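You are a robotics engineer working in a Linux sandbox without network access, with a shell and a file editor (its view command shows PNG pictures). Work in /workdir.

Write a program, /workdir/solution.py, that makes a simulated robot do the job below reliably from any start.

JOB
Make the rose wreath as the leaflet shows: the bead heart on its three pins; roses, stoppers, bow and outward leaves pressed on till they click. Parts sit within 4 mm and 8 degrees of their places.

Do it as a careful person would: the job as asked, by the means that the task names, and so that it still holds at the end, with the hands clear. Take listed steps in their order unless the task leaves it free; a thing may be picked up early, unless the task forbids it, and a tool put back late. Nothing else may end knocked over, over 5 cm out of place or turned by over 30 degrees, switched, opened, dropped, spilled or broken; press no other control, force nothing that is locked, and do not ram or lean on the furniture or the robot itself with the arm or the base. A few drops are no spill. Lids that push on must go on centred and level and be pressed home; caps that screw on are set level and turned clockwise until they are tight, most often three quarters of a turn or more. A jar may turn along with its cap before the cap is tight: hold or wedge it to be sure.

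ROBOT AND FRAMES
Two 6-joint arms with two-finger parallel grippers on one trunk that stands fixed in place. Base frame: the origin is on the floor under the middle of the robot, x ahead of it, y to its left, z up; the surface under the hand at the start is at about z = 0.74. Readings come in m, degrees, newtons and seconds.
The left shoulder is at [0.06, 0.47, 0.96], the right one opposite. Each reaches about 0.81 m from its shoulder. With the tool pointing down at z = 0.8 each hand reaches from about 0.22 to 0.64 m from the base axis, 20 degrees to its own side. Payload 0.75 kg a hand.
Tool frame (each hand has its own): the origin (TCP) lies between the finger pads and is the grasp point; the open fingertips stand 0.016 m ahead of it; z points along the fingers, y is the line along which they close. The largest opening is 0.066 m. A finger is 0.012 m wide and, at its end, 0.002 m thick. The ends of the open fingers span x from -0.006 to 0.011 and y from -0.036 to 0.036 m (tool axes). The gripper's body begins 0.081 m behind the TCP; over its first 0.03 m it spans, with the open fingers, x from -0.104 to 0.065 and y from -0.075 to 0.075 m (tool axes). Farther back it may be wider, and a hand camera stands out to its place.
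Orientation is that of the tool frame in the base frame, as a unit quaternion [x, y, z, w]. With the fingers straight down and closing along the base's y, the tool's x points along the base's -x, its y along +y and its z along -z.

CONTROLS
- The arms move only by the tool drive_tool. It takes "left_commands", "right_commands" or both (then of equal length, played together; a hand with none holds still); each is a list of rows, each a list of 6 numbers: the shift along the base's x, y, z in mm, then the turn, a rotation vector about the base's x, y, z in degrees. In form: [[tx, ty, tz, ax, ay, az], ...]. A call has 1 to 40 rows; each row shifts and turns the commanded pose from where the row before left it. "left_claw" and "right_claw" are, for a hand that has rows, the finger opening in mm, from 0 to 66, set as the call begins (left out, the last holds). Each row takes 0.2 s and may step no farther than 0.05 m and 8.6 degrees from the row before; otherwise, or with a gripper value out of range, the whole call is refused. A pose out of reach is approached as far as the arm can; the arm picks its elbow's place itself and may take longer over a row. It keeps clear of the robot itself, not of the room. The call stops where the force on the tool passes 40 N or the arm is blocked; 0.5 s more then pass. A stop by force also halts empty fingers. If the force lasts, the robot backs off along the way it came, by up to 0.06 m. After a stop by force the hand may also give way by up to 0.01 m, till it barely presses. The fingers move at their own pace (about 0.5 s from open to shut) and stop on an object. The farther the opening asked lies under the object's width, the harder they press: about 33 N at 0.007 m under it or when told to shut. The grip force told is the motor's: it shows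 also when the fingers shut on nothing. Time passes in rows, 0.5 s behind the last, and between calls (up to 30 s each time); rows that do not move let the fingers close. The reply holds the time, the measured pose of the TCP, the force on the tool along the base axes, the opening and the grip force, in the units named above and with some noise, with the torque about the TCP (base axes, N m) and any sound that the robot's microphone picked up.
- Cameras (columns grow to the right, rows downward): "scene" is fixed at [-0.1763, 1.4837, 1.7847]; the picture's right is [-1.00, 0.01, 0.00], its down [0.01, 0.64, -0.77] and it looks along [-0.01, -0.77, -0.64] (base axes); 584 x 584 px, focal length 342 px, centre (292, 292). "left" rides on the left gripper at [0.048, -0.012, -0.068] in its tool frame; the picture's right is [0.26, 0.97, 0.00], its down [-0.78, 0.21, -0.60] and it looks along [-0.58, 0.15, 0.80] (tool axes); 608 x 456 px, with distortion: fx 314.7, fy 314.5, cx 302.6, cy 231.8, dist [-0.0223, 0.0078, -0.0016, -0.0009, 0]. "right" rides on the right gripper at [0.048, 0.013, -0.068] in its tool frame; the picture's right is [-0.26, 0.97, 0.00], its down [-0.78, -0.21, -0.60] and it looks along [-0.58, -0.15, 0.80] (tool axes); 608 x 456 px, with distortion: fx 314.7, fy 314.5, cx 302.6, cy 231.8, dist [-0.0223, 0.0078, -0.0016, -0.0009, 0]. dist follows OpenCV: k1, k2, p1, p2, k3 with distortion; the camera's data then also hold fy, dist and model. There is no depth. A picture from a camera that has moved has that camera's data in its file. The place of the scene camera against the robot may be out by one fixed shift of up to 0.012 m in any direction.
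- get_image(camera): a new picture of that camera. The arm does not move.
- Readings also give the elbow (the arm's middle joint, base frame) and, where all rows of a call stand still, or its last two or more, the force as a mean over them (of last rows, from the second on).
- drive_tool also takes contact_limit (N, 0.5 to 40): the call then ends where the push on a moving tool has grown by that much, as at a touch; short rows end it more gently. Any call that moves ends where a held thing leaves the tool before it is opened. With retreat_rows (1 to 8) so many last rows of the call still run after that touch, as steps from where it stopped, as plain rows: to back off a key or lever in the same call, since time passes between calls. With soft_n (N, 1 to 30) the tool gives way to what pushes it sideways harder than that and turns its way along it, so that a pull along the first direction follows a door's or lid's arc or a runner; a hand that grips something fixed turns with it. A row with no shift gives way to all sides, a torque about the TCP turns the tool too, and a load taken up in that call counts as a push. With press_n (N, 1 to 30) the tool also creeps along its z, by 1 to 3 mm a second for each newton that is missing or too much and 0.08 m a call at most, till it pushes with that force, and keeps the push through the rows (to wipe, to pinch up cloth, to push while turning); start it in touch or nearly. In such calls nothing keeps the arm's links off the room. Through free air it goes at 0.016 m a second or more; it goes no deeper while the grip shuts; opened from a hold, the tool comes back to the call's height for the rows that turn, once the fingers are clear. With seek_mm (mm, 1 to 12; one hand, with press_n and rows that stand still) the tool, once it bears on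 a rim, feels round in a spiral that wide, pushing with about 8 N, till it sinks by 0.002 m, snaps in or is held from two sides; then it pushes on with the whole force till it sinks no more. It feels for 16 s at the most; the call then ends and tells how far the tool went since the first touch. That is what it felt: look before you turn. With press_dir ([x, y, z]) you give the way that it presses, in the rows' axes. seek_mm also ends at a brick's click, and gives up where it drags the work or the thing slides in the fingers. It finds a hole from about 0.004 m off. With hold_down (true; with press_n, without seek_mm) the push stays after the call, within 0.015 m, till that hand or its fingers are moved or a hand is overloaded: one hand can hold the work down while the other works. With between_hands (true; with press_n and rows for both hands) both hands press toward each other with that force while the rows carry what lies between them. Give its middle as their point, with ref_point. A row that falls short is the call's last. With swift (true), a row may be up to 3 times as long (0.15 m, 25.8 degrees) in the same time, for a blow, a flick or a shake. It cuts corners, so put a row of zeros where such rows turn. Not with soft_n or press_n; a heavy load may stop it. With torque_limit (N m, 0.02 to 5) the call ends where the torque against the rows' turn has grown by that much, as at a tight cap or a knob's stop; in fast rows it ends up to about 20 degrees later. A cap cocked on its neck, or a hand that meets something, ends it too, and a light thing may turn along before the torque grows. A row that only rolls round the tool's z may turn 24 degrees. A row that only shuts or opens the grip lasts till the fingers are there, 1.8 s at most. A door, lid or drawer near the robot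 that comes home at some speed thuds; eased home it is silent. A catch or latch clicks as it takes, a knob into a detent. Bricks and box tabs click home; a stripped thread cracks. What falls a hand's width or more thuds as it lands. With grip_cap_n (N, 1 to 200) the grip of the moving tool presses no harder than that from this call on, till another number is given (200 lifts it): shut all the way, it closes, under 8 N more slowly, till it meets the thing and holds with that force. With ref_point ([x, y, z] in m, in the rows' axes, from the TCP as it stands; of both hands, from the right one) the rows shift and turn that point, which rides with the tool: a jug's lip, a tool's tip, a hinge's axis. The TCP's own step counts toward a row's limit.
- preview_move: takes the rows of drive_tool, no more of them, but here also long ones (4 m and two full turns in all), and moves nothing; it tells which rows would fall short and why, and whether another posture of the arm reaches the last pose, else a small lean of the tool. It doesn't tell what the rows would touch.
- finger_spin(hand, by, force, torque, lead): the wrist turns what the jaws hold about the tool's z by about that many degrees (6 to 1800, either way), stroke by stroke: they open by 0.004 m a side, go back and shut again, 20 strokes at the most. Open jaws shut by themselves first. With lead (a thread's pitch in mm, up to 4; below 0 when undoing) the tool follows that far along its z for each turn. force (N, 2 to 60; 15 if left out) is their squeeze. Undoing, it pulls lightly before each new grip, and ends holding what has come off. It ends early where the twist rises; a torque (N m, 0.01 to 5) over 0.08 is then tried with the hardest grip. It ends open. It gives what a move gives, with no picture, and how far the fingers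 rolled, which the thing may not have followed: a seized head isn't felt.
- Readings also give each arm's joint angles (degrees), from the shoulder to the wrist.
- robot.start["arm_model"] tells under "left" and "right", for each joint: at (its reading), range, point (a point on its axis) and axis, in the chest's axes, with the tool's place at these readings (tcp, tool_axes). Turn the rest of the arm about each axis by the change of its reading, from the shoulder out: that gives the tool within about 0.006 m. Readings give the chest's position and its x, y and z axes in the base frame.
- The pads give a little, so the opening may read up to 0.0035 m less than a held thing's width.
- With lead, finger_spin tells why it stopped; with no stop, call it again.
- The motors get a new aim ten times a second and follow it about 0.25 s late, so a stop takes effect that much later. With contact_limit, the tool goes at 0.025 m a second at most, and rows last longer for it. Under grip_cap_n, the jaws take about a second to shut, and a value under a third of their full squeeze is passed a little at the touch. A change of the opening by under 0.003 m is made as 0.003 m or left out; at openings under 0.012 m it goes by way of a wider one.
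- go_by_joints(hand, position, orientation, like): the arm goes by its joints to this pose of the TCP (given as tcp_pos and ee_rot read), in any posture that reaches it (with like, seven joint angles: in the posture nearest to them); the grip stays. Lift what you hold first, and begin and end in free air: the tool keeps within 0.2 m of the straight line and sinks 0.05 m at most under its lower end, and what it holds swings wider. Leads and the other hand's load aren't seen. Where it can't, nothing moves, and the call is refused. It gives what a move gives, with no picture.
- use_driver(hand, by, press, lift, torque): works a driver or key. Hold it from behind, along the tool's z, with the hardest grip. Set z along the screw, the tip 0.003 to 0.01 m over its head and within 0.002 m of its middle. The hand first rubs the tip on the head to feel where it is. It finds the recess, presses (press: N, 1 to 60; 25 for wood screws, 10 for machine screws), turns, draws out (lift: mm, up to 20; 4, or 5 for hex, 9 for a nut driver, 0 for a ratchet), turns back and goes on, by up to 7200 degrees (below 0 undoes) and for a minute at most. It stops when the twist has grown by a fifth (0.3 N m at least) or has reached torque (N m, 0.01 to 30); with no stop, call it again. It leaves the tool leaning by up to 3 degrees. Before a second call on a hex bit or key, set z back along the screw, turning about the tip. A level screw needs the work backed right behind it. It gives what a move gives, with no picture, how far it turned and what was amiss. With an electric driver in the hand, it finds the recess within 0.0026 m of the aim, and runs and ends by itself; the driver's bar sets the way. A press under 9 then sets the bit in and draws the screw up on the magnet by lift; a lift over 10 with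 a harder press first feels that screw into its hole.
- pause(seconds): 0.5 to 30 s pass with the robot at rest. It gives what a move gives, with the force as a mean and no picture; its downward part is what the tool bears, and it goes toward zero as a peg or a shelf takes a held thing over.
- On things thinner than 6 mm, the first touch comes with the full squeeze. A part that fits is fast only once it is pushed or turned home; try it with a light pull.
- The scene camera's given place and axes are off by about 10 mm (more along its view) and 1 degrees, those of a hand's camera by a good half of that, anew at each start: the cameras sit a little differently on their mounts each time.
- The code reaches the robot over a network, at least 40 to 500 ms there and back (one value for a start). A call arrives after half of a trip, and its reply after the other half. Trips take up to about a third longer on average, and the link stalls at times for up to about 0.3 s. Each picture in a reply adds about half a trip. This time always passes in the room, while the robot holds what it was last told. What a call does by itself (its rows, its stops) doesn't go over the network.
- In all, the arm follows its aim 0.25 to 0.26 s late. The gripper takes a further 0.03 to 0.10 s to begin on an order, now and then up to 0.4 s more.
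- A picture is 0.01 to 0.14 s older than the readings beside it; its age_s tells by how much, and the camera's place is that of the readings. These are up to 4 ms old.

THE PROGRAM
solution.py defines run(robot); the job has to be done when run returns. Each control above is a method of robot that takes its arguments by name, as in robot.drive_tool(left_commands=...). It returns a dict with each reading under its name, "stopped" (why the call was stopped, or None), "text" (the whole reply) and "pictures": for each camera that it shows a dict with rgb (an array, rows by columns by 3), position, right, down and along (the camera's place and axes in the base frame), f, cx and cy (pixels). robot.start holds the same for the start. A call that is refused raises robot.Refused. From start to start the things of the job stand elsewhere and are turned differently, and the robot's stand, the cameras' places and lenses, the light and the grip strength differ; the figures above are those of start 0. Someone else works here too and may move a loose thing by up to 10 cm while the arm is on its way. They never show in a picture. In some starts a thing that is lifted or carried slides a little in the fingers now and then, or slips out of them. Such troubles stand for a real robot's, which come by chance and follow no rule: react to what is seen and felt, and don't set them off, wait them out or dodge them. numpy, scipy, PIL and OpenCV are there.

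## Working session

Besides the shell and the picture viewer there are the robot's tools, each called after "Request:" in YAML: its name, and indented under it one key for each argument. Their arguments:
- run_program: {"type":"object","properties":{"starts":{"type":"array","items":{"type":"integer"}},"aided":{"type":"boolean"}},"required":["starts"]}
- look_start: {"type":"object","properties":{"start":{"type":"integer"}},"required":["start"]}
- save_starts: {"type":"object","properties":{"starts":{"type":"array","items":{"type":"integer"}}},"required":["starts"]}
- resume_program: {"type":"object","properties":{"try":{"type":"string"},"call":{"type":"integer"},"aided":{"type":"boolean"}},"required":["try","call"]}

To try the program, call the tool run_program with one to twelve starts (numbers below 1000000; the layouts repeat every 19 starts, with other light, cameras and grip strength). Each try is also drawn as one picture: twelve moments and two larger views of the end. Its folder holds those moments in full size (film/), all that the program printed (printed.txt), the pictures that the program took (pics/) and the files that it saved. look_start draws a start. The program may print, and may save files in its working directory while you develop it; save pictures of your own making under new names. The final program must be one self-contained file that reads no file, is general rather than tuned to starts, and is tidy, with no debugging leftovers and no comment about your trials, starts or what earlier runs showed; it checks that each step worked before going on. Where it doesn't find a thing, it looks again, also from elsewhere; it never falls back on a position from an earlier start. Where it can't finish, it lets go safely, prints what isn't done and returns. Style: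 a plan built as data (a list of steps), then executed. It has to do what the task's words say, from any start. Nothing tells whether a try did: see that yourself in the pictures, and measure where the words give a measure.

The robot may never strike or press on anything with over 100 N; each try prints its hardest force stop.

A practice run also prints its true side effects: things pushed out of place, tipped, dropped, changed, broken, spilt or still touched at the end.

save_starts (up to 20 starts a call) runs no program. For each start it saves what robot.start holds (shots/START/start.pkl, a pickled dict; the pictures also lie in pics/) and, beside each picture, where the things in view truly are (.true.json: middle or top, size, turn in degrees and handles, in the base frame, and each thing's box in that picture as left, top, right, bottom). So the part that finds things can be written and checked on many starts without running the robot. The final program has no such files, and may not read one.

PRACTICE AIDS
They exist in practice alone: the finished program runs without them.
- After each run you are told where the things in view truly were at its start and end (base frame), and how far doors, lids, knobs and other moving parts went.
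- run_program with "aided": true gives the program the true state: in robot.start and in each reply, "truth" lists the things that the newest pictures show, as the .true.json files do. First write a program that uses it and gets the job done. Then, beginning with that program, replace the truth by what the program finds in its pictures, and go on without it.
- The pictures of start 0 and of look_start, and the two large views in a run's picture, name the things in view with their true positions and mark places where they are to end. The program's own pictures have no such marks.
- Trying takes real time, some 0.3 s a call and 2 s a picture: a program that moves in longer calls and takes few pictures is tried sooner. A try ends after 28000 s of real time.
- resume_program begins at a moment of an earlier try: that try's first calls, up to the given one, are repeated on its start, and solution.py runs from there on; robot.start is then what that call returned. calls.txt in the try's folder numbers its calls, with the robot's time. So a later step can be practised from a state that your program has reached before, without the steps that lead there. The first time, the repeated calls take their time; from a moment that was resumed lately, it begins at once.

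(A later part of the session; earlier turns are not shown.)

```bash
cd /workdir && cat src/c_view.py src/d_calib.py src/e_shapes.py
```

```text
# ---------------------------------------------------------------- pictures

# One finger in the tool's frame, y counted from its inner face.
FINGER = np.array([(x, y, z) for z, xs, ys in [(16.8, (-3, 8), (0, 2.8)), (-50, (-25, 22), (5, 27)), (-60, (-25, 22), (5, 27))]
                   for x in xs for y in ys]) / 1000


def camera_pose(picture):
    axes = np.transpose([picture["right"], picture["down"], picture["along"]])
    return frame(Rotation.from_matrix(axes).as_matrix(), picture["position"])


def tints(rgb):
    """How much warmer than grey a colour is, and how much greener, whatever its brightness."""
    r, g, b = np.moveaxis(np.log(rgb + 6.0), -1, 0)
    return r - b, g - (r + b) / 2


def mat_colour(rgb):
    """The colour of the work mat: the bluest of the well-lit surfaces."""
    colours = blur(rgb.astype(np.float32), 2)[::4, ::4].reshape(-1, 3)
    warm, green = tints(colours)
    own = colours.mean(1) > 0.45 * np.percentile(colours.mean(1), 95)
    own &= warm < np.percentile(warm[own], 3) + 0.16
    own &= green < np.percentile(green[own], 10) + 0.05
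    return np.median(colours[own], 0)


class View:
    """A picture of a hand camera, with the arm's joints as it was taken. The mat is grey (120) in it."""

    def __init__(self, arm, picture):
        self.arm, self.raw = arm, picture["rgb"]
        self.joints = arm.inverse(shifted(camera_pose(picture), -arm.camera_shift) @ inv(arm.told_mount))
        self.opening = arm.read("grip_width")
        self.focal = np.array([picture["f"], picture["fy"]])
        self.centre = np.array([picture["cx"], picture["cy"]]) - 0.5
        self.dist = np.array(picture["dist"][:4])
        self.refresh()
        fingers = [(FINGER + (0, self.opening / 2, 0)) * (1, side, 1) for side in (1, -1)]
        self.fingers = cv2.dilate(self.cover(fingers, self.tool), disc(9))
        self.hidden = self.fingers

    def hide(self, mask):
        self.hidden = self.hidden | mask

    def refresh(self):
        self.tool = self.arm.pose_at(self.joints)
        self.camera = self.tool @ self.arm.mount

    @property
    def rgb(self):
        return self.raw * (120 / self.arm.mat_colour).astype(np.float32)

    def project(self, points, camera=None):
        camera = self.camera if camera is None else camera
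        p = (np.asarray(points) - camera[:3, 3]) @ camera[:3, :3]
        x, y = (np.clip(p[..., i] / np.maximum(p[..., 2], 1e-3), -9, 9) for i in (0, 1))
        k1, k2, p1, p2 = self.dist
        r2 = np.minimum(x * x + y * y, 4)
        k = 1 + k1 * r2 + k2 * r2 * r2
        bent = [x * k + 2 * p1 * x * y + p2 * (r2 + 2 * x * x), y * k + p1 * (r2 + 2 * y * y) + 2 * p2 * x * y]
        return np.stack(bent, -1) * self.focal + self.centre

    def rays(self, pixels):
        flat = (np.reshape(pixels, (-1, 1, 2)) - self.centre) / self.focal
        flat = cv2.undistortPoints(flat, np.eye(3), self.dist).reshape(-1, 2)
        return np.c_[flat, np.ones(len(flat))] @ self.camera[:3, :3].T

    def on_plane(self, pixels, z):
        d = self.rays(pixels)
        return self.camera[:3, 3] + d * ((z - self.camera[2, 3]) / np.minimum(d[:, 2], -1e-3))[:, None]

    def inside(self, pixels, border=3):
        size = np.array(self.raw.shape[1::-1])
        return ((pixels > border) & (pixels < size - 1 - border)).all(-1)

    def cover(self, pieces, pose):
        """Mask of the pixels that these convex pieces cover."""
        mask = np.zeros(self.raw.shape[:2], np.uint8)
        for piece in pieces:
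            corners = hull(self.project(apply(pose, piece)))
            cv2.fillConvexPoly(mask, np.round(corners * 16).astype(np.int32), 1, shift=4)
        return mask

    def tinted(self, warm, green):
        """Mask of the pixels whose tints lie in these ranges."""
        smooth = blur(self.rgb, 0.9)
        w, g = tints(smooth)
        return ((warm[0] < w) & (w < warm[1]) & (green[0] < g) & (g < green[1]) & (smooth.max(2) > 38)).astype(np.float32)


def sample(image, pixels):
    pixels = np.asarray(pixels, np.float32)
    if not pixels.size:
        return np.zeros(pixels.shape[:-1] + image.shape[2:], image.dtype)
    grid = pixels.reshape(len(pixels), -1, 2)
    values = cv2.remap(image, grid[..., 0], grid[..., 1], cv2.INTER_LINEAR, borderMode=cv2.BORDER_REPLICATE)
    return values.reshape(pixels.shape[:-1] + image.shape[2:])


def disc(size):
    return cv2.getStructuringElement(cv2.MORPH_ELLIPSE, (size, size))


def blur(image, sigma):
    return cv2.GaussianBlur(image, (0, 0), sigma)


def hull(pixels):
    return cv2.convexHull(np.asarray(pixels, np.float32))[:, 0]




# ---------------------------------------------------------------- the form and the calibration on it

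def mirrored(*pairs):
    return [(x / 1000, s * y / 1000) for x, y in pairs for s in ((1, -1) if y else (1,))]


# The form's own frame: on the bench, x from the heart's tip toward its notch.
RED_PEGS = mirrored((30, 27))
CREAM_PEGS = mirrored((82, 36), (-61, 0))
PINK_PEGS = mirrored((78, 91), (27, 80), (-19, 28))
LEAF_PEGS = mirrored((140.7, 97.9), (39.3, 150.1))
BOW_PEG = (-0.126, 0.0)
PINS = mirrored((123, 0), (-46, 85))
PAD, RIM = 0.024, 0.023
ROSE_PEG_TOP, RIM_PEG_TOP, PIN_TOP = 0.044, 0.038, 0.041
GREEN_PEGS = ([(*p, PAD, ROSE_PEG_TOP) for p in RED_PEGS + CREAM_PEGS + PINK_PEGS]
              + [(*p, RIM, RIM_PEG_TOP) for p in LEAF_PEGS + [BOW_PEG]])
PEG_MIDDLES = np.array([(x, y, (foot + top) / 2 - 0.0006) for x, y, foot, top in GREEN_PEGS])
PEG_SHAPES = np.array([np.vstack([circle(0.0025, foot, 12), circle(0.0025, top - 0.0035, 12), circle(0.001, top, 12)])
                       + (x, y, 0) for x, y, foot, top in GREEN_PEGS])
ERROR_SPREAD = np.r_[[0.006] * 3, [0.008] * 3, 0.02, 0.008, 0.008, 0.05, 0.05, 0.05, [0.004] * 3, 0.003, 0.003, 0.001]


def green_spots(view):
    """Small dark green spots on a lighter ground, as rows of column, row and area."""
    smooth = blur(view.rgb, 0.8)
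    red = smooth[..., 0]
    ground = cv2.morphologyEx(red, cv2.MORPH_CLOSE, disc(23))
    count, labels, boxes, middles = cv2.connectedComponentsWithStats(((red < 0.62 * ground) & (ground > 45)).astype(np.uint8))
    spots = []
    for i in range(1, count):
        x, y, w, h, area = boxes[i]
        if not 12 < area < 1200 or max(w, h) > 75 or not view.inside(np.array([[x, y], [x + w, y + h]]), 1).all():
            continue
        own = labels[y:y + h, x:x + w] == i
        r, g, b = smooth[y:y + h, x:x + w][own].mean(0)
        if g > 0.85 * r and b < 0.9 * g and area > 0.8 * cv2.contourArea(hull(np.argwhere(own))):
            spots.append((*middles[i], area))
    return np.reshape(spots, (-1, 3))


def guess_form(view):
    """The form's pose by the pattern of its pegs, and how many of them agree."""
    spots = green_spots(view)
    found = view.on_plane(spots[:, :2], TABLE + PEG_MIDDLES[0, 2]) @ [1, 1j, 0] if len(spots) else []
    pegs = PEG_MIDDLES @ [1, 1j, 0]
    best, pose = 0, None
    first, second = np.array(list(itertools.permutations(range(11), 2))).T
    for a, b in itertools.combinations(found, 2):
        if not 0.04 < abs(b - a) < 0.13:
            continue
        turns = (b - a) / (pegs[second] - pegs[first])
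        for turn, i in zip(turns, first):
            if abs(abs(turn) - 1) < 0.12:
                placed = a + (pegs - pegs[i]) * turn
                score = np.exp(-(abs(placed[:, None] - found).min(1) / 0.007) ** 2).sum()
                if score > best:
                    origin = a - pegs[i] * turn
                    best, pose = score, level(origin.real, origin.imag, TABLE, np.angle(turn))
    return pose, best


def match_pegs(view, form, slack):
    """Note in the view which pegs it shows and where their middles are. Slack is in pixels. Returns their number."""
    blobs = green_spots(view)
    if len(blobs) < 3:
        return 0
    points, spots = apply(form, PEG_MIDDLES), blobs[:, :2]
    pixels = view.project(points)
    shifts = (spots[:, None] - pixels).reshape(-1, 2)
    shifts = np.vstack([shifts[norm(shifts, axis=1) < slack], [0, 0]])
    gaps = norm(pixels[None, :, None] + shifts[:, None, None] - spots, axis=3).min(2)
    pixels = pixels + shifts[np.exp(-(gaps / min(9, slack)) ** 2).sum(1).argmax()]
    camera = view.camera
    for limit in (12, 7, 3):
        gaps = norm(pixels[:, None] - spots, axis=2)
        seen = np.flatnonzero(gaps.min(1) < min(limit, slack))
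        own = gaps.argmin(1)[seen]
        if len(seen) < 3:
            return 0
        fit = least_squares(lambda v: np.r_[(view.project(points[seen], view.camera @ twist(v)) - spots[own]).ravel(),
                                            v / np.repeat([0.01, 0.05], 3)], np.zeros(6), loss="soft_l1")
        camera = view.camera @ twist(fit.x)
        pixels = view.project(points, camera)
    whole, middles = [], []
    for peg, spot in zip(seen, blobs[own]):
        m = cv2.moments(hull(view.project(apply(form, PEG_SHAPES[peg]), camera)))
        if 0.7 < spot[2] / m["m00"] < 1.45:
            whole.append(peg)
            middles.append(spot[:2] + pixels[peg] - np.array([m["m10"], m["m01"]]) / m["m00"])
    view.pegs, view.peg_pixels = np.array(whole, int), np.reshape(middles, (-1, 2))
    return len(whole)


def adjust(arms, views, form):
    """Fit both arms' errors and the form's pose to the pegs seen in the views. Returns that pose and the misfit."""
    def unpack(x):
        for i, arm in enumerate(arms):
            arm.set_errors(x[3 + 18 * i:21 + 18 * i] * ERROR_SPREAD)
        for view in views:
            view.refresh()
        return form @ level(x[0] * 0.02, x[1] * 0.02, 0, x[2] * 0.1)

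    def misfit(x):
        points = apply(unpack(x), PEG_MIDDLES)
        gaps = [(v.project(points[v.pegs]) - v.peg_pixels) / np.where(v.pegs < 11, 0.7, 1.5)[:, None] for v in views]
        return np.r_[np.concatenate(gaps).ravel(), x[:3] * 0.1, x[3:]]

    start = np.concatenate([np.zeros(3)] + [arm.errors / ERROR_SPREAD for arm in arms])
    fit = least_squares(misfit, start, loss="soft_l1", f_scale=1.5, ftol=1e-4)
    return unpack(fit.x), 0.7 * np.median(abs(fit.fun[:-len(start)]))
# ---------------------------------------------------------------- shapes
# A shape is a list of convex pieces, each given by its corners. A part's frame lies at the mouth of its socket.

def corners(text):
    """Lists of points from millimetres: points are parted by commas, lists by semicolons."""
    return [np.array([point.split() for point in piece.split(",")], float) / 1000 for piece in text.split(";")]


def lathe(*rings):
    return np.vstack([circle(radius / 1000, z / 1000, 16) for radius, z in rings])


def both_sides(*pieces):
    return [piece * (1, side, 1) for piece in pieces for side in (1, -1)]


def squashed(pieces, across, ratio):
    """The shape as the fingers flatten it along a direction."""
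    return [piece + np.outer(piece @ across, across) * (ratio - 1) for piece in pieces]


PETALS = corners("""
    19.3 18.7 22.1, 12 24.1 22.7, 6.6 28.8 21.9, 2.9 29.7 22.9, -1.4 28.1 25.2, -6.6 22.6 26.3;
    17 -20.1 26.6, 23.1 -16.2 23.7, 25.7 -14 24.2, 27.6 -11.3 26.2, 27.8 -7.2 27.3, 25 -1.4 26.9;
    -2.7 -20.8 29, 5.1 -20.8 35.2, 10.1 -23.7 28, 14 -23 28, 19.2 -18.6 25.9, 18.9 -14 27.7;
    -23.1 -1.3 27, -21.4 -7.5 29.4, -19.2 -12.2 29.3, -21.3 -15.4 20.6, -18.9 -18.5 22.2, -11.8 -20.5 22.4;
    -6.2 24.7 29.9, -12.1 25.7 26.3, -16.5 23.9 24.9, -16.8 16.5 32.4, -20.9 13.5 26.9, -24.2 7.1 28.6;
    -20.1 14.9 27.1, -23.2 9.9 27.5, -24.6 5.2 30.6, -24.6 0.3 22.5, -22.3 -5.6 27.1, -20.9 -11.6 27.1;
    21.3 -10.4 33, 22.1 -9.3 33.1, 26.8 -0.8 29.7, 27.1 2.4 28.9, 25.5 5.2 29.3, 21.7 10.7 27.5;
    20.2 6 29.6, 22.1 9.6 27.8, 18.3 20.2 22.2, 17.2 17.9 27.4, 10.1 20.1 33.9, 6.6 21.7 30.6;
    -18.9 -14.8 27, -14.8 -21.5 29.7, -12.4 -23.5 31.3, -8.6 -24 32.1, -3.4 -22.7 33, 2 -20.3 32.7;
    -11.4 17.6 35.9, -17.1 18.8 30.2, -23.2 10.1 26.9, -25 3.2 30.6, -19 -1.1 33.4, -17.1 -7.1 31.6;
    -1.6 -17.7 35.8, 3.9 -22.3 31.6, 10.9 -22.9 31, 15.3 -16.8 35.9, 17.9 -12.2 35.6, 16.8 -5.9 36.2;
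    12 17.6 37.3, 6.6 20.4 32.6, -0.6 21.6 32.7, -9.6 25.5 28.4, -12.5 19.9 32.6, -12.4 13.1 34.8""")
ROSE = ([np.vstack([petal, petal.mean(0) * (0.3, 0.3, 0) + (0, 0, 0.014)]) for petal in PETALS]
        + [lathe((16.2, 11.8), (21, 22)), lathe((10, 30), (15.6, 38), (8.3, 41))])
STOPPER = [lathe((6.6, 0), (9, 4), (9, 16), (6.6, 20))]
SPRIG = [lathe((8, 0), (8, 16.4), (5.1, 19))] + corners("""
    4.8 2.6 4.5, 8.3 13.6 6.4, 13.7 20.8 9.5, 22.1 25 8, 31 25.3 6, 41.6 22.8 5.6, 47.6 19.2 3, 45.1 13.6 5.6,
    37.9 6.2 8.9, 29.6 1.1 11.5, 21.5 -2.5 6.3, 13.3 -2.8 6;
    4.4 -2.8 4.4, 13.4 3.1 5.9, 21.7 3.9 6, 32.4 3.9 9, 40.2 -3.1 5.8, 45.8 -12.1 5.3, 47.6 -19.3 2.9, 41.3 -21.7 5.8,
    29.3 -21.4 9.5, 21.2 -19.4 8.1, 14.5 -16.1 6.6, 9 -11.1 4.2""")
BOW = [lathe((8.8, 0), (8.8, 17.9), (5.9, 20.7))] + both_sides(*corners("""
    3.6 6 9.9, -3.5 5.8 7.9, 8.1 41.9 10.6, -12.3 40.7 5.3, 10.9 40.1 15.5, -15.8 41.3 14.2, 7.2 22.6 13.3,
    -9.5 24.2 15.4;
    -5 1 4, -3.1 5.7 3.7, -39.9 30.2 3.5, -35.3 18.8 5.8;
    -5.1 -1.4 5.3, -3 4 4, -36.8 19.4 4.7, -46.3 11.1 2.5"""))
BEAD_LINE, = corners("""
    -103.6 0, -94.9 11.7, -84 22.2, -73.2 32.6, -62.4 42.9, -51.5 53.4, -40.6 63.8, -29.7 74.2, -18.8 84.7, -8 95,
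    2.9 105.5, 14.2 115.5, 26.8 123.5, 40.9 128.5, 55.6 130.7, 70.6 129.6, 84.9 125.2, 98.1 118.1, 109.4 108.1,
    118.4 96.2, 124.8 82.7, 127.9 68, 127.9 53.1, 125 38.2, 118.7 24.5, 109.8 12.5, 102.4 0""")
BEAD_MIDDLES = np.array([(x, y, 0.009) for x, y in np.vstack([BEAD_LINE, BEAD_LINE[-2:0:-1] * (1, -1)])])
BEAD = lathe(*[(7.2 * np.cos(a), 7.2 * np.sin(a)) for a in rad([-72, -36, 0, 36, 72])])
BEADS = [BEAD + middle for middle in BEAD_MIDDLES]
FORM_LINE, = corners("""
    -141 0, -136.1 7.2, -88.9 51.9, -43.5 96, 5.5 142.9, 15 151.4, 34.1 162.2, 59.8 168.4, 89.7 166.1, 117.9 154,
    138.9 134.8, 152.1 112.9, 159.1 85.8, 157.3 56.8, 150.4 40.1, 138.3 11, 133.7 0""")
FORM = both_sides(np.array([(x, y, z) for z in (0.0062, 0.0206) for x, y in FORM_LINE]))

# How a thing looks: its shape, the ranges of its tints, the mix of red, green and blue in which it stands out,
# the height of its widest level, and in how many turns it is looked for.
Look = namedtuple("Look", "pieces warm green mix plane turns")
LOOKS = {
    "red rose": Look(ROSE, (1.0, 9), (-9, -0.55), (1, -1, 0), 0.028, 1),
    "cream rose": Look(ROSE, (0.3, 0.95), (-0.03, 0.19), (1, 0, -1), 0.028, 1),
    "pink rose": Look(ROSE, (0.26, 1.05), (-0.3, -0.035), (1, -0.3, -0.7), 0.028, 1),
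    "stopper": Look(STOPPER, (0.9, 9), (-9, -0.5), (1, -1, 0), 0.011, 1),
    "leaf sprig": Look(SPRIG, (0.38, 9), (0.2, 9), (-0.4, 1, -0.6), 0.008, 24),
    "bow": Look(BOW, (0.45, 0.9), (-0.52, -0.27), (1, -1, 0), 0.007, 36),
    "bead heart": Look(BEADS, (0.2, 0.6), (-0.06, 0.09), (1, 0, -0.6), 0.009, 120),
    "form": Look(FORM, (0.28, 9), (-9, 9), (1, 0, -1), 0.018, 72),
}
```

```bash
cd /workdir && cat src/f_find.py src/g_room.py
```

```text
# ---------------------------------------------------------------- finding things

CELL = 0.002
Fit = namedtuple("Fit", "pose quality seen")
ON_BENCH = np.array([0.01, 0.01, 1e-5, 1e-4, 1e-4, 0.3])


class Area:
    """A rectangle of the bench, as a grid of cells: rows along x, columns along y."""

    def __init__(self, low, high):
        self.low = np.array(low[:2], float)
        self.points = np.stack(np.meshgrid(*[np.arange(a, b, CELL) for a, b in zip(self.low, high)], indexing="ij"), -1)

    @classmethod
    def around(cls, pos, reach):
        return cls(pos[:2] - reach, pos[:2] + reach)

    def plan(self, views, images, height):
        """The images of the views laid on a level plane: their sum, and how many show each cell."""
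        total, count = np.zeros((2, *self.points.shape[:2]), np.float32)
        for view, image in zip(views, images):
            eye = view.camera[:3, 3]
            reach = 1.6 * (eye[2] - TABLE - height)
            (i, k), (j, m) = self.cells([eye - reach, eye + reach])
            if i < k and j < m:
                points = self.points[i:k + 1, j:m + 1]
                pixels = view.project(np.dstack([points, np.full(points.shape[:2], TABLE + height)]))
                seen = view.inside(pixels) & (sample(view.hidden, pixels) == 0) & (norm(points - eye[:2], axis=2) < reach)
                total[i:k + 1, j:m + 1] += sample(image, pixels) * seen
                count[i:k + 1, j:m + 1] += seen
        return total, count

    def cells(self, points):
        index = np.round((np.asarray(points)[..., :2] - self.low) / CELL).astype(int)
        return tuple(np.moveaxis(np.clip(index, 0, np.array(self.points.shape[:2]) - 1), -1, 0))


def footprint(pieces, yaw):
    half = int(max(norm(piece[:, :2], axis=1).max() for piece in pieces) / CELL) + 8
    mask = np.zeros((2 * half + 1,) * 2, np.uint8)
    for piece in pieces:
        cells = hull((piece @ rot_z(yaw).T)[:, 1::-1] / CELL + half)
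        cv2.fillConvexPoly(mask, np.round(cells * 16).astype(np.int32), 1, shift=4)
    return mask


@functools.cache
def stencils(kind):
    """For each turn of a thing, weights that add up its footprint and take off a band around it."""
    look, result = LOOKS[kind], []
    for yaw in np.arange(look.turns) * 2 * np.pi / look.turns:
        inner = footprint(look.pieces, yaw)
        band = cv2.dilate(inner, disc(13)) - cv2.dilate(inner, disc(3))
        result.append((yaw, (inner / inner.sum() - band / band.sum()).astype(np.float32)))
    return result


def best_matches(area, evidence, patterns, least):
    """Poses at which one of the patterns matches the evidence best, with their scores, the best first."""
    if evidence.max() <= 0:
        return []
    score, yaws = np.full(evidence.shape, -1.0, np.float32), np.zeros(evidence.shape)
    for yaw, pattern in patterns:
        match = cv2.filter2D(evidence.astype(np.float32), -1, pattern, borderType=cv2.BORDER_CONSTANT)
        yaws[match > score] = yaw
        score = np.maximum(score, match)
    peaks = np.argwhere((score > least) & (score == cv2.dilate(score, disc(15))))
    found = [(score[i, j], level(*area.points[i, j], TABLE, yaws[i, j])) for i, j in peaks]
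    return sorted(found, key=lambda match: -match[0])


def spot(views, kind, area, least, lift=0.0):
    """Rough poses of upright things of this kind, by colour and footprint."""
    look = LOOKS[kind]
    total, count = area.plan(views, [view.tinted(look.warm, look.green) - 0.5 for view in views], look.plane + lift)
    return [(score, raised(pose, lift)) for score, pose in best_matches(area, total / np.maximum(count, 1), stencils(kind), least)]


class Sight:
    """A shape as one view shows it. It finds the edges of the picture next to the shape's outline."""

    def __init__(self, view, pieces, mix, hidden=0, weight=1.0):
        self.view, self.pieces, self.weight = view, pieces, weight
        self.image = blur(view.rgb @ np.float32(mix), 0.7)
        self.hidden = view.hidden | hidden

    def outline(self, pose):
        """Points of the outline that are in sight, with their pixels and normals."""
        view, points, normals = self.view, [], []
        mask = np.zeros(self.image.shape, np.uint8)
        for piece in self.pieces:
            pixels = view.project(apply(pose, piece))
            a = cv2.convexHull(pixels.astype(np.float32), returnPoints=False)[:, 0]
            b = np.roll(a, -1)
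            cv2.fillConvexPoly(mask, np.round(pixels[a] * 16).astype(np.int32), 1, shift=4)
            edges = pixels[b] - pixels[a]
            lengths = norm(edges, axis=1)
            ends = np.cumsum(lengths)
            along = np.arange(1.5, ends[-1], max(3, ends[-1] / 400))
            i = np.searchsorted(ends, along)
            share = ((ends[i] - along) / lengths[i])[:, None]
            points.append(piece[a[i]] * share + piece[b[i]] * (1 - share))
            normals.append(edges[i, ::-1] * (1, -1) / lengths[i, None])
        points, normals = apply(pose, np.vstack(points)), np.vstack(normals)
        pixels = view.project(points)
        seen = view.inside(pixels, 6) & (sample(mask, pixels + 2.2 * normals) == 0)
        seen &= sample(self.hidden, pixels + 3 * normals) + sample(self.hidden, pixels - 3 * normals) == 0
        return points[seen], pixels[seen], normals[seen]

    def gaps(self, pixels, normals, reach):
        """How far outward the picture's edge lies from each pixel, and whether there is one within reach."""
        steps = np.arange(-reach - 2, reach + 2.1, 0.5)
        profile = sample(self.image, pixels[:, None] + steps[:, None] * normals[:, None])
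        fall, steps = profile[:, :-4] - profile[:, 4:], steps[2:-2]
        best = (fall * np.exp(-0.5 * (steps / reach) ** 2)).argmax(1)
        top = fall[np.arange(len(fall)), best]
        weights = np.clip(fall - 0.5 * top[:, None], 0, None) * (abs(steps - steps[best, None]) <= 2.5)
        return weights @ steps / (weights.sum(1) + 1e-9), (top > 3.5) & (abs(steps[best]) < reach)


def fit(sights, pose, spread=ON_BENCH, reaches=(12, 8, 5, 3, 3), pivot=None):
    """Move a pose till the outlines lie on the pictures' edges.

    Spread tells how far it is likely to be off along and about the axes of the pivot (its own frame if none)."""
    pivot = pose if pivot is None else pivot
    rest, x = inv(pivot) @ pose, np.zeros(6)
    for reach in reaches:
        rows, misses, hits = [np.eye(6)], [-x], []
        for sight in sights:
            points, pixels, normals = sight.outline(pose)
            gaps, found = sight.gaps(pixels, normals, reach)
            slopes = np.stack([((sight.view.project(points + d * 1e-5) - pixels) * normals).sum(1) * 1e5
                               for d in pivot[:3, :3].T], 1)
            levers = (points - pivot[:3, 3]) @ pivot[:3, :3] - x[:3] * spread[:3]
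            weights = found * sight.weight / 2 / np.hypot(1, gaps / (0.25 * reach + 0.3))
            rows.append(np.c_[slopes, np.cross(levers, slopes)] * spread * weights[:, None])
            misses.append(gaps * weights)
            hits.append(found * np.exp(-0.5 * (gaps / 1.6) ** 2))
        x = x + np.linalg.lstsq(np.vstack(rows), np.concatenate(misses), rcond=None)[0]
        pose = pivot @ twist(x * spread) @ rest
    hits = np.concatenate(hits)
    return Fit(pose, hits.sum() / (len(hits) + 2), len(hits))


def fit_turned(sights, pose, spread=ON_BENCH):
    """Like fit, for a shape whose turn about its axis is unknown."""
    pose = fit(sights, pose, spread * (1, 1, 1, 1, 1, 1e-3), (16, 12, 12)).pose
    tries = [fit(sights, pose @ level(0, 0, 0, yaw), spread, (8, 4)) for yaw in rad(np.arange(0, 360, 18))]
    tries.sort(key=lambda result: -result.quality)
    return max((fit(sights, result.pose, spread, (6, 4, 3)) for result in tries[:3]), key=lambda result: result.quality)


def texture(view):
    grey = np.log(blur(view.rgb.sum(2), 1.0) + 20)
    detail = grey - blur(grey, 5)
    return np.clip(128 + 50 * detail / np.sqrt(blur(detail ** 2, 7) + 0.02 ** 2), 0, 255).astype(np.uint8)


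def follow_texture(before, pieces, grip, now, spread, pivot):
    """Where a held part is in the tool's frame now, by how its markings have moved since the view before."""
    mask = cv2.erode(before.cover(pieces, before.tool @ grip) & (1 - before.fingers), disc(15))
    images = texture(before), texture(now)
    old = cv2.goodFeaturesToTrack(images[0], 90, 0.02, 7, mask=mask, blockSize=7)
    if old is None or len(old) < 12:
        return Fit(grip, 0.0, 0)
    new, found, _ = cv2.calcOpticalFlowPyrLK(*images, old, None, winSize=(19, 19), maxLevel=2)
    to_part = inv(before.tool @ grip)
    eye, rays = apply(to_part, before.camera[:3, 3]), before.rays(old[:, 0]) @ to_part[:3, :3].T
    faces = ConvexHull(np.vstack(pieces)).equations
    slopes = rays @ faces[:, :3].T
    depths = np.where(slopes < 0, -(faces[:, :3] @ eye + faces[:, 3]) / np.minimum(slopes, -1e-9), 0).max(1) + 0.002
    points = apply(inv(pivot) @ grip, eye + rays * depths[:, None])

    def misses(x):
        return (now.project(apply(now.tool @ pivot @ twist(x * spread), points)) - new[:, 0]) * found

    x = np.zeros(6)
    for scale in (6.0, 1.0):
        x = least_squares(lambda x: np.r_[misses(x).ravel() / 1.5, x], x, loss="cauchy", f_scale=scale).x
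    return Fit(pivot @ twist(x * spread) @ inv(pivot) @ grip, np.mean((norm(misses(x), axis=1) < 1.5) & (found[:, 0] > 0)), len(old))


# ---------------------------------------------------------------- room for the hand, and ways to hold a part

BENCH = Area((0.1, -0.62), (0.86, 0.8))
PINCH = np.array([0.0025, 0, 0.010])
HOVER = 0.055
LEANS = (-25, -10, 0, 8, 16, 22, 27, 32, 37, 42, 48)
DECK_EDGE, DECK_TOP = 0.18, 0.84
LEAFLET_WIDTH, LEAFLET_HEIGHT, LEAFLET_LEAN = 0.42, 0.27, rad(30)
FORM_POSTS = [(x, y, radius, 0.018) for radius, places in [
    (0.091, mirrored((70, 77))), (0.075, mirrored((15, 45))), (0.07, mirrored((-40, 0))), (0.039, mirrored((-88, 0))),
    (0.017, mirrored((-122, 0)))] for x, y in places]

# How a part is handled: its bulk as upright posts (x, y, radius, top), the width and height of the place where it
# is pinched, the opening to come down with, and the hand's best heading against the part (none if it is round).
Grasp = namedtuple("Grasp", "posts width height opening heading")
ROSE_GRASP = Grasp([(0, 0, 0.0225, 0.04)], 0.045, 0.026, 0.06, None)
GRASPS = {
    "red rose": ROSE_GRASP, "cream rose": ROSE_GRASP, "pink rose": ROSE_GRASP,
    "stopper": Grasp([(0, 0, 0.009, 0.02)], 0.018, 0.014, 0.033, None),
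    "leaf sprig": Grasp([(0, 0, 0.008, 0.019)] + [(x, y, 0.013, 0.011) for x, y in mirrored((20, 10), (35, 12))],
                        0.016, 0.012, 0.034, 0),
    "bow": Grasp([(0, 0, 0.009, 0.02)] + [(x, y, 0.013, 0.012) for x, y in mirrored((0, 18), (0, 32), (-28, 13))],
                 0.018, 0.013, 0.034, 90),
    "bead heart": Grasp([(x, y, *size) for x, y, _ in BEAD_MIDDLES for size in ((0.0072, 0.011), (0.005, 0.015))]
                        + [(x, y, 0.0077, 0.003) for x, y in PINS], 0.015, 0.0098, 0.03, None),
}


def box(xs, ys, zs):
    return np.array(list(itertools.product(xs, ys, zs))) / 1000


@functools.cache
def hand_points(side, opening):
    """Points on the outside of a hand, in the tool's frame."""
    tip, root = FINGER[:4], FINGER[4:8]
    levels = [tip + (root - tip) * share for share in (0, 0.08, 0.18, 0.27, 0.36, 0.46, 0.58, 0.75, 1)]
    finger = np.vstack(levels + [(level[1] + level[3]) / 2 for level in levels]) + (0, opening / 2, 0)
    lens = 13 if side == "right" else -13
    return np.vstack([finger, finger * (1, -1, 1), box((-28, 0, 28), (-75, -50, -25, 0, 25, 50, 75), (-81,)),
                      box((-30, 30), (-75, 0, 75), (-125,)), box((35, 65), (lens - 18, lens, lens + 18), (-68, -100)),
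                      box((-104, -80, -55), (-30, 0, 30), (-95, -150))])


def hand_shape(side, opening):
    """A hand as convex pieces: its two fingers, and all that lies behind them."""
    points = hand_points(side, opening)
    fingers = [(FINGER + (0, opening / 2, 0)) * (1, way, 1) for way in (1, -1)]
    return fingers + [np.vstack([points[points[:, 2] < -0.06], box((-30, 30), (-45, 45), (-55, -230))])]


def posts_at(posts, pose):
    return [(*apply(pose, (x, y, 0))[:2], radius, pose[2, 3] - TABLE + top) for x, y, radius, top in posts]


class Obstacles:
    """Upright posts and the leaning leaflet. For each level it holds the distance to the nearest post."""

    STEP, LEVELS, FAR = 0.002, 36, 0.03

    def __init__(self, posts, leaflet):
        self.leaflet = leaflet
        self.field = np.full((self.LEVELS, *BENCH.points.shape[:2]), self.FAR, np.float32)
        for x, y, radius, top in posts:
            (i, k), (j, m) = BENCH.cells(np.array([x, y]) + np.array([[-1], [1]]) * (radius + self.FAR))
            gap = norm(BENCH.points[i:k, j:m] - (x, y), axis=2) - radius
            own = self.field[:min(int(top / self.STEP) + 1, self.LEVELS - 1), i:k, j:m]
            np.minimum(own, gap, out=own)

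    def clearance(self, poses, points):
        """For each pose, the least distance of these points of it from any obstacle."""
        x, y, z = np.moveaxis(poses[..., :3, :3] @ points.T + poses[..., :3, 3:], -2, 0)
        levels = np.clip(np.floor((z - TABLE) / self.STEP), 0, self.LEVELS - 1)
        gaps = map_coordinates(self.field, [levels, (x - BENCH.low[0]) / CELL, (y - BENCH.low[1]) / CELL], order=1, mode="nearest")
        gaps = np.minimum(gaps, 3 * (z - TABLE))
        if self.leaflet is not None:
            x, y, z = np.moveaxis(apply(inv(self.leaflet), np.stack([x, y, z], -1)), -1, 0)
            ahead = z * np.sin(LEAFLET_LEAN) - x * np.cos(LEAFLET_LEAN)
            gaps = np.minimum(gaps, np.max([ahead, abs(y) - LEAFLET_WIDTH / 2, z - LEAFLET_HEIGHT], 0) - 0.006)
        return gaps.min(-1)


def deck_clearance(told_poses, points):
    """The room to the front of the robot's own deck, from which the arms keep off."""
    x, _, z = np.moveaxis(told_poses[..., :3, :3] @ points.T + told_poses[..., :3, 3:], -2, 0)
    return np.maximum(x - DECK_EDGE, z - DECK_TOP).min(-1)


def hover(tools):
    """The poses above these and back along the fingers, from which their grasp points are in good view."""
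    return frame(tools[..., :3, :3], tools[..., :3, 3] + HOVER * ((0, 0, 1) - tools[..., :3, 2] * (1, 1, 0)))


def pinching(point, heading, lean, roll=0.0):
    return tool_pose(point, heading, lean, roll) @ frame(pos=-PINCH)


@functools.cache
def holds(kind):
    """The tool's poses in the part's frame by which it may be held, and what speaks against each."""
    grasp, ways = GRASPS[kind], []
    if kind == "bead heart":
        for before, (x, y, _), after in zip(np.roll(BEAD_MIDDLES, 1, 0), BEAD_MIDDLES, np.roll(BEAD_MIDDLES, -1, 0)):
            along = (after - before) / norm(after - before)
            lever = abs((BEAD_MIDDLES.mean(0) - (x, y, 0)) @ along)
            if lever < 0.045 and norm(after - before) > 0.028:
                ways += [(pinching((x, y, grasp.height), np.arctan2(way * along[1], way * along[0]), rad(lean), rad(roll)),
                          (lever / 0.03) ** 2 + (lean / 15) ** 2 + (roll / 10) ** 2)
                         for way in (1, -1) for lean in (-10, 0, 10) for roll in (-14, -7, 0, 7, 14)]
    else:
        for heading in [0] if is_round(kind) else range(0, 360, 15):
            askew = 0 if is_round(kind) else abs((heading - grasp.heading + 90) % 180 - 90)
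            ways += [(pinching((0, 0, grasp.height + 0.0025 * (askew > 20)), rad(heading), rad(lean)),
                      ((lean - 4) / 18) ** 2 + min(askew / 15, 2.5) ** 2) for lean in LEANS]
    return np.array([pose for pose, _ in ways]), np.array([cost for _, cost in ways])


def is_round(kind):
    return GRASPS[kind].heading is None and kind != "bead heart"


def turns(count):
    return np.array([level(0, 0, 0, yaw) for yaw in np.arange(count) * 2 * np.pi / count])


def effort(arm, tools, opening, obstacles):
    """What speaks against working at each of these tool poses: joints near their ends, a twisted forearm, little room."""
    margin = np.minimum(arm.margin(tools), arm.margin(hover(tools)))
    joints, points = arm.joints_for(tools), hand_points(arm.side, opening)
    cost = (joints[..., 3] / rad(22)) ** 2 + 3 * np.clip(1 - margin / rad(18), 0, 1) ** 2
    cost += 10 * np.clip(1 - margin / rad(4), 0, 1) ** 2
    cost[(margin < 0) | (cost > 16)] = np.inf
    able = np.isfinite(cost)
    for some in np.array_split(np.argwhere(able), able.sum() // 2000 + 1):
        some = tuple(some.T)
        for gaps, least in ((obstacles.clearance(tools[some], points), -0.007),
                            (deck_clearance(arm.forward(joints[some]), points), 0.0)):
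            cost[some] += np.where(gaps > least, (np.clip(0.008 - gaps, 0, 1) / 0.0033) ** 2, np.inf)
    return cost
```

```bash
cd /workdir && cat src/h_bench.py src/p_plan.py dev/rec.py dev/e8.py dev/build.py
```

```text
# ---------------------------------------------------------------- what stands on the bench

STOCK = {"red rose": 2, "cream rose": 3, "pink rose": 6, "bead heart": 1, "leaf sprig": 4, "bow": 1, "stopper": 3}
CALIBRATION_VIEWS = [(0, 0, 0.26, 0), (50, -5, 0.24, 0), (90, 0, 0.28, 0), (25, 22, 0.2, 0.05), (0, 35, 0.2, 0),
                     (-25, 22, 0.2, -0.05), (-90, 0, 0.28, 0), (-50, -5, 0.24, 0), (0, -20, 0.22, 0), (20, 5, 0.18, -0.05)]
SURVEY_VIEWS = {"right": [(0.45, -0.13, 5), (0.45, -0.36, 5), (0.23, -0.36, 0), (0.23, -0.12, 0)],
                "left": [(0.46, 0.2, 5), (0.48, 0.5, 5), (0.23, 0.5, 0), (0.23, 0.22, 0)]}
SAFE_HEIGHT = TABLE + 0.105


def home_for(form):
    """Where the form is to be kept: where it stands, but with room for the bow's tails in front of the robot's deck."""
    return shifted(form, (max(DECK_EDGE + 0.055 - apply(form, (*BOW_PEG, 0))[0], 0), 0, 0))


class Part:
    def __init__(self, kind, pose):
        self.kind, self.pose, self.look, self.grasp = kind, pose, LOOKS[kind], GRASPS[kind]
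        self.slot = None

    @property
    def middle(self):
        return apply(self.pose, np.mean(self.grasp.posts, 0)[:3] * (1, 1, 0))


class Bench:
    """The two arms and what their cameras have found."""

    def __init__(self, robot):
        self.robot = robot
        self.arms = [Arm(robot, side) for side in HANDS]
        self.form = self.form_home = self.leaflet = self.bare = None
        self.parts, self.clutter = [], []
        self.busy, self.doubts, self.surveys = set(self.arms), [], 0

    @property
    def placed(self):
        return [part for part in self.parts if part.slot is not None]

    # -- moving about

    def obstacles(self, without=None):
        posts = list(self.clutter)
        if self.form is not None:
            posts += posts_at(FORM_POSTS + [(x, y, 0.0025, top) for x, y, _, top in GREEN_PEGS]
                              + [(x, y, 0.002, PIN_TOP) for x, y in PINS], self.form)
        for part in self.others(without):
            posts += posts_at(part.grasp.posts, self.place_of(part))
        return Obstacles(posts, self.leaflet)

    def travel(self, arm, pose, hang=0.02, **options):
        """Take the tool up, across and down to a pose. Hang is how far a load reaches below the tool."""
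        for other in self.busy - {arm}:
            self.park(other)
        self.busy.add(arm)
        here, lowest = arm.pose, SAFE_HEIGHT + hang - 0.02
        first, last = (arm.eased(raised(m, lowest - m[2, 3])) if m[2, 3] < lowest else m for m in (here, pose))
        if norm(pose[:2, 3] - here[:2, 3]) < 0.012 and norm(turn_between(here, pose)) < rad(12):
            path = arm.line(here, pose, 0.02)
        else:
            path = arm.line(here, first, 0.03) + self.crossing(arm, first, last) + arm.line(last, pose, 0.025)
        if arm.follow(path, **options):
            raise Trouble(f"the {arm.side} arm was stopped on its way")

    def crossing(self, arm, first, last):
        """A swing from one pose to another, drawn in toward the shoulder where the leaflet is in the way."""
        q0, q1 = arm.joints_for(first), arm.joints_for(last)
        n = int(max(norm(last[:3, 3] - first[:3, 3]) / 0.035, abs(q1 - q0).max() / rad(8))) + 1
        obstacles, shares = Obstacles([], self.leaflet), np.arange(1, n + 1) / n
        for inward in (0, 0.04, 0.08, 0.12):
            poses = np.array([arm.pose_at(q0 + (q1 - q0) * t) for t in shares])
            poses[:, 2, 3] = first[2, 3] + (last[2, 3] - first[2, 3]) * shares
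            outward = poses[:, :2, 3] - arm.shoulder[:2]
            poses[:, :2, 3] -= outward / norm(outward, axis=1)[:, None] * (inward * np.sin(np.pi * shares))[:, None]
            if n < 3 or obstacles.clearance(poses[:-1], hand_points(arm.side, 0.066)).min() > 0.008:
                break
        return [*arm.joints_for(arm.eased(poses[:-1])), q1]

    def park(self, arm):
        side = np.sign(arm.shoulder[1])
        self.busy = {arm}
        self.travel(arm, tool_pose((0.3, 0.42 * side, 0.98), rad(-12) * side, 0))
        self.busy = set()

    def view_from(self, arm, point, turn=0, lean=0, distance=0.24, aside=0, shoot=True):
        """Take a picture of a point from about this far; turn and lean are in degrees. None if out of reach."""
        pose = tool_pose((0, 0, 0), arm.bearing(point) + rad(turn), rad(lean))
        camera = pose @ arm.mount
        pose[:3, 3] = point + pose[:3, 1] * aside - camera[:3, :3] @ (0, -0.22, 0.975) * distance - camera[:3, 3]
        pose[2, 3] = max(pose[2, 3], SAFE_HEIGHT)
        obstacles = Obstacles([], self.leaflet)
        for back in np.arange(0, 0.25, 0.01):
            there = shifted(pose, rot_z(arm.bearing(point)) @ (-back, 0, 0))
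            if arm.margin(there) > 0.2 and obstacles.clearance(there, hand_points(arm.side, 0.066)) > 0.01:
                self.travel(arm, there, rest=3, claw=0.066)
                return arm.look() if shoot else None
        return None

    # -- the form

    def calibrate(self):
        """Look at the form's pegs from many sides, to learn how each arm and its camera truly stand."""
        guesses = [guess_form(View(arm, self.robot.start["pictures"][arm.side])) for arm in self.arms]
        for arm, (x, y, lean) in [(arm, place) for arm in self.arms for place in SURVEY_VIEWS[arm.side][::-1]]:
            if max(score for _, score in guesses) >= 6:
                break
            self.travel(arm, tool_pose((x, y / 2, 1.03), 0, rad(lean)), rest=3)
            guesses.append(guess_form(arm.look()))
        form, score = max(guesses, key=lambda guess: guess[1])
        say("form guess", score, len(guesses))  #dbg
        if score < 4:
            raise Trouble("the heart form was not found")
        views = []
        for arm in self.arms:
            for number, way in enumerate(CALIBRATION_VIEWS):
                view = self.view_from(arm, apply(form, (0.02, 0, 0.03)), *way)
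                if view is not None and match_pegs(view, form, 70) >= 6:
                    views.append(view)
                if views and number in (0, 2, len(CALIBRATION_VIEWS) - 1):
                    form, misfit = adjust(self.arms, views, form)
            say("calib", arm.side, len(views), misfit, arm.errors[:3] * 1e3, np.degrees(arm.errors[3:12]))  #dbg
            if sum(view.arm is arm for view in views) < 4 or misfit > 0.6:
                raise Trouble(f"the {arm.side} camera could not be calibrated")
        self.form, self.form_home = form, home_for(form)
        note("calib", errors=[a.errors for a in self.arms], form=form)  #dbg

    def place_of(self, part):
        return part.pose if part.slot is None else self.form @ part.slot

    def others(self, part):
        return [other for other in self.parts if other is not part]

    def cover(self, view, parts):
        """Mask of what these parts cover in a view."""
        mask = np.zeros_like(view.fingers)
        for part in parts:
            mask |= view.cover(part.look.pieces, self.place_of(part))
        return cv2.dilate(mask, disc(5))

    def locate_form(self, views, slot, without=None):
        """Take up the form's place anew, from its outline and its free pegs, above all the one at this slot."""
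        taken = [part.slot[:2, 3] for part in self.placed]
        free = [peg for peg, middle in zip(PEG_SHAPES, PEG_MIDDLES) if all(norm(middle[:2] - spot) > 0.005 for spot in taken)]
        own = [peg for peg in free if norm(peg.mean(0)[:2] - slot[:2, 3]) < 0.005]
        outlines, pegs = [], []
        for view in views:
            hidden = self.cover(view, self.others(without))
            outlines.append(Sight(view, FORM, LOOKS["form"].mix, hidden, 0.3))
            pegs += [Sight(view, some, (-1, 0, 0), hidden, weight) for some, weight in ((free, 1), (own, 2)) if some]
        spread = np.array([0.003, 0.003, 1e-5, 1e-4, 1e-4, 0.01])
        for shift in [(0, 0, 0), *circle(0.011, n=6)]:
            rough = fit(outlines, shifted(self.form, shift), spread, (20, 12), self.form @ slot)
            result = fit(outlines + pegs, rough.pose, spread, (8, 5, 3, 3), rough.pose @ slot)
            say("   form", (result.pose @ slot - self.form @ slot)[:2, 3] * 1e3, np.degrees(yaw_of(result.pose)), "q", result.quality, result.seen)  #dbg
            if result.quality > 0.6:
                self.form = result.pose
                return True
        return False

    def find_form(self, views):
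        """Find the form again, even if it has been moved far."""
        if not self.locate_form(views, np.eye(4)):
            for _, pose in spot(views, "form", Area.around(self.form[:3, 3], 0.35), 0.3)[:1]:
                self.form = fit([Sight(view, FORM, LOOKS["form"].mix) for view in views], pose, reaches=(16, 12, 8)).pose
                self.locate_form(views, np.eye(4))
        if norm((self.form - self.form_home)[:3, 3]) > 0.045:
            self.form_home = home_for(self.form)

    # -- the loose parts

    def survey(self):
        """Look over the whole bench, and list the loose parts and whatever else is in the way."""
        views, aside = [], (0, 0.04, -0.04)[self.surveys % 3]
        self.surveys += 1
        for arm in self.arms[::-1]:
            for x, y, lean in SURVEY_VIEWS[arm.side]:
                pose = tool_pose((x, y + aside * np.sign(y), 1.03), rad(-12) * np.sign(y), rad(lean))
                self.travel(arm, pose, rest=3, claw=0.066)
                note("survey")  #dbg
                views.append(arm.look())
        self.find_form(views)
        self.parts = self.placed
        for view in views:
            view.hide(self.cover(view, self.placed))
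        for kind, count in STOCK.items():
            for part in self.ranked(views, kind):
                if sum(other.kind == kind for other in self.parts) < count and self.is_new(part):
                    self.parts.append(part)
        self.map_clutter(views)
        say("survey", {k: [(p.pose[:2, 3] * 1e3).round().tolist() for p in self.parts if p.kind == k and p.slot is None] for k in STOCK}, self.leaflet[:2, 3], len(self.clutter))  #dbg

    def ranked(self, views, kind):
        """The candidates of a kind. Those off the work mat, or that failed a near look before, come last."""
        own_mat = BENCH.plan(views, [view.tinted((-0.2, 0.14), (-0.08, 0.08)) - 0.5 for view in views], 0)[0] > 0
        own_mat = cv2.morphologyEx(own_mat.astype(np.uint8), cv2.MORPH_OPEN, disc(15))
        away = cv2.distanceTransform(1 - own_mat, cv2.DIST_L2, 5) * CELL

        def doubt(part):
            failures = sum(other.kind == kind and norm(other.middle - part.middle) < 0.015 for other in self.doubts)
            return failures + (away[BENCH.cells(part.middle)] > 0.07)

        return sorted(self.candidates(views, kind, BENCH, 0.6), key=doubt)

    def is_new(self, part, without=None):
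        return all(norm(part.middle - other.middle) > 0.022 + 0.012 * ("rose" in other.kind) for other in self.parts
                   if other is not without and other.slot is None and (other.kind == "bead heart") == (part.kind == "bead heart"))

    def candidates(self, views, kind, area, least):
        """Upright parts of a kind that stand free of the form, the likeliest first."""
        look, found = LOOKS[kind], []
        for group in [views] if kind == "bead heart" else [[view] for view in views]:
            matches = spot(group, kind, area, least * (0.7 if kind == "bead heart" else 1))
            sights = [Sight(view, look.pieces, look.mix) for view in group] if matches else []
            for score, pose in matches:
                if look.turns > 1:
                    pose, quality, _ = fit(sights, pose, reaches=(12, 6, 4))
                    score *= quality
                if score > 0.6 * least and cv2.pointPolygonTest(hull(np.vstack(FORM)[:, :2] * 0.93), apply(inv(self.form), pose[:3, 3])[:2], False) < 0:
                    found.append((score, Part(kind, pose)))
        return [part for _, part in sorted(found, key=lambda match: -match[0])]

    def map_clutter(self, views):
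        """Map the bare mat. The leaflet is told by its long front edge; other unknown things count as obstacles."""
        mats = [view.tinted((-9, 0.14), (-0.08, 0.3)) for view in views]
        total, count = BENCH.plan(views, mats, 0)
        self.bare = cv2.morphologyEx((total > 0.5).astype(np.uint8), cv2.MORPH_OPEN, disc(3))
        strip, patterns = box((0, 24), (-500 * LEAFLET_WIDTH, 500 * LEAFLET_WIDTH), (0,)), []
        for yaw in rad(np.arange(-24, 25, 2)):
            inner = footprint([strip], yaw)
            band = cv2.dilate(inner | footprint([strip - (0.024, 0, 0)], yaw), np.ones((1, 17))) - inner
            patterns.append((yaw, (inner / inner.sum() - band / band.sum()).astype(np.float32)))
        matches = best_matches(BENCH, (0.5 - self.bare) * (count > 0), patterns, 0.5)
        self.leaflet = next((pose for _, pose in matches if self.form[0, 3] < pose[0, 3] < BENCH.points[-1, 0, 0] - 0.1), None)
        known = [cv2.dilate(self.cover(view, self.parts) | view.cover(FORM, self.form), disc(13)) for view in views]
        strange = BENCH.plan(views, [(1 - mat) * (1 - mask) for mat, mask in zip(mats, known)], 0)[0]
        ground = cv2.morphologyEx(1 - self.bare, cv2.MORPH_OPEN, np.ones((65, 65)))
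        clutter = cv2.erode(((strange > count - 0.5) & (count > 0) & (ground == 0)).astype(np.uint8), disc(5))
        self.clutter = [(x, y, 0.007, 0.05) for x, y in BENCH.points[::4, ::4][clutter[::4, ::4] > 0]]


# ---------------------------------------------------------------- the plan

def steps(kind, places, seat, top, yaws=None):
    return [Step(kind, level(x, y, seat, rad(yaw)), top - seat) for (x, y), yaw in zip(places, yaws or [0] * len(places))]


PLAN = (steps("red rose", RED_PEGS, PAD, ROSE_PEG_TOP)
        + steps("cream rose", CREAM_PEGS, PAD, ROSE_PEG_TOP)
        + steps("pink rose", PINK_PEGS[::-1], PAD, ROSE_PEG_TOP)
        + steps("bead heart", [(0, 0)], RIM, PIN_TOP)
        + steps("stopper", PINS, RIM + 0.0035, PIN_TOP)
        + steps("leaf sprig", LEAF_PEGS, RIM, RIM_PEG_TOP, [23, -23, 101.6, -101.6])
        + steps("bow", [BOW_PEG], RIM, RIM_PEG_TOP))


import pickle, time, os
np.set_printoptions(precision=4, suppress=True, linewidth=200)
class Recorder:
    def __init__(s, robot):
        s._r = robot; s.start = robot.start; s.Refused = robot.Refused; s.log = [('start', {}, robot.start)]; s.n = 0; s.truth = None
    def __getattr__(s, name):
        f = getattr(s._r, name)
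        def g(**kw):
            r = f(**kw); s.n += 1
            r2 = dict(r); r2.pop('text', None); r2['n'] = s.n
            if r.get('pictures'):
                r2['pictures'] = {c: dict(p, rgb=None) for c, p in r['pictures'].items()}
                s.truth = r.get('truth')
            else: r2.pop('truth', None)
            s.log.append((name, kw, r2)); return r
        return g
    def note(s, tag, **kw): s.log.append(('note', dict(kw, tag=tag), {}))
    def save(s): pickle.dump(s.log, open('log.pkl', 'wb'))
def this_start(): return int(os.getcwd().split('start')[-1].split('_')[0])
def run(robot):
    import sys, traceback
    robot = Recorder(robot); NOTES.append(robot.note); out = sys.stdout; sys.stdout = open('out.txt', 'w', buffering=1); t0 = time.time()
    try: go(robot)
    except BaseException:
        traceback.print_exc(file=sys.stdout); print(traceback.format_exc()[-200:], file=out)
    finally:
        print('END cpu', time.process_time(), 'wall', time.time() - t0, 'calls', robot.n)
        sys.stdout.close(); sys.stdout = out; robot.save()
def go(robot):
    w=Worker(robot);w.calibrate();S=this_start()
    for step in PLAN:
        if not w.do(step): say('FAILED',step.kind)
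        robot.save()
    for arm in w.arms:
        for turn,lean in((0,0),(0,25)):
            note('final',form=w.form,slots=[(p.kind,p.slot) for p in w.parts]);w.view_from(arm,apply(w.form,(0.01,0,0.03)),turn,lean,0.3)
    for a in list(w.busy): w.park(a)
import sys,glob
parts=sorted(glob.glob('/workdir/src/[a-y]_*.py'))
src=''.join(open(p).read() for p in parts)
open('/workdir/dev/core.py','w').write(src)
extra=''.join(open(p).read() for p in sys.argv[1:])
open('/workdir/solution.py','w').write(src+extra)
```

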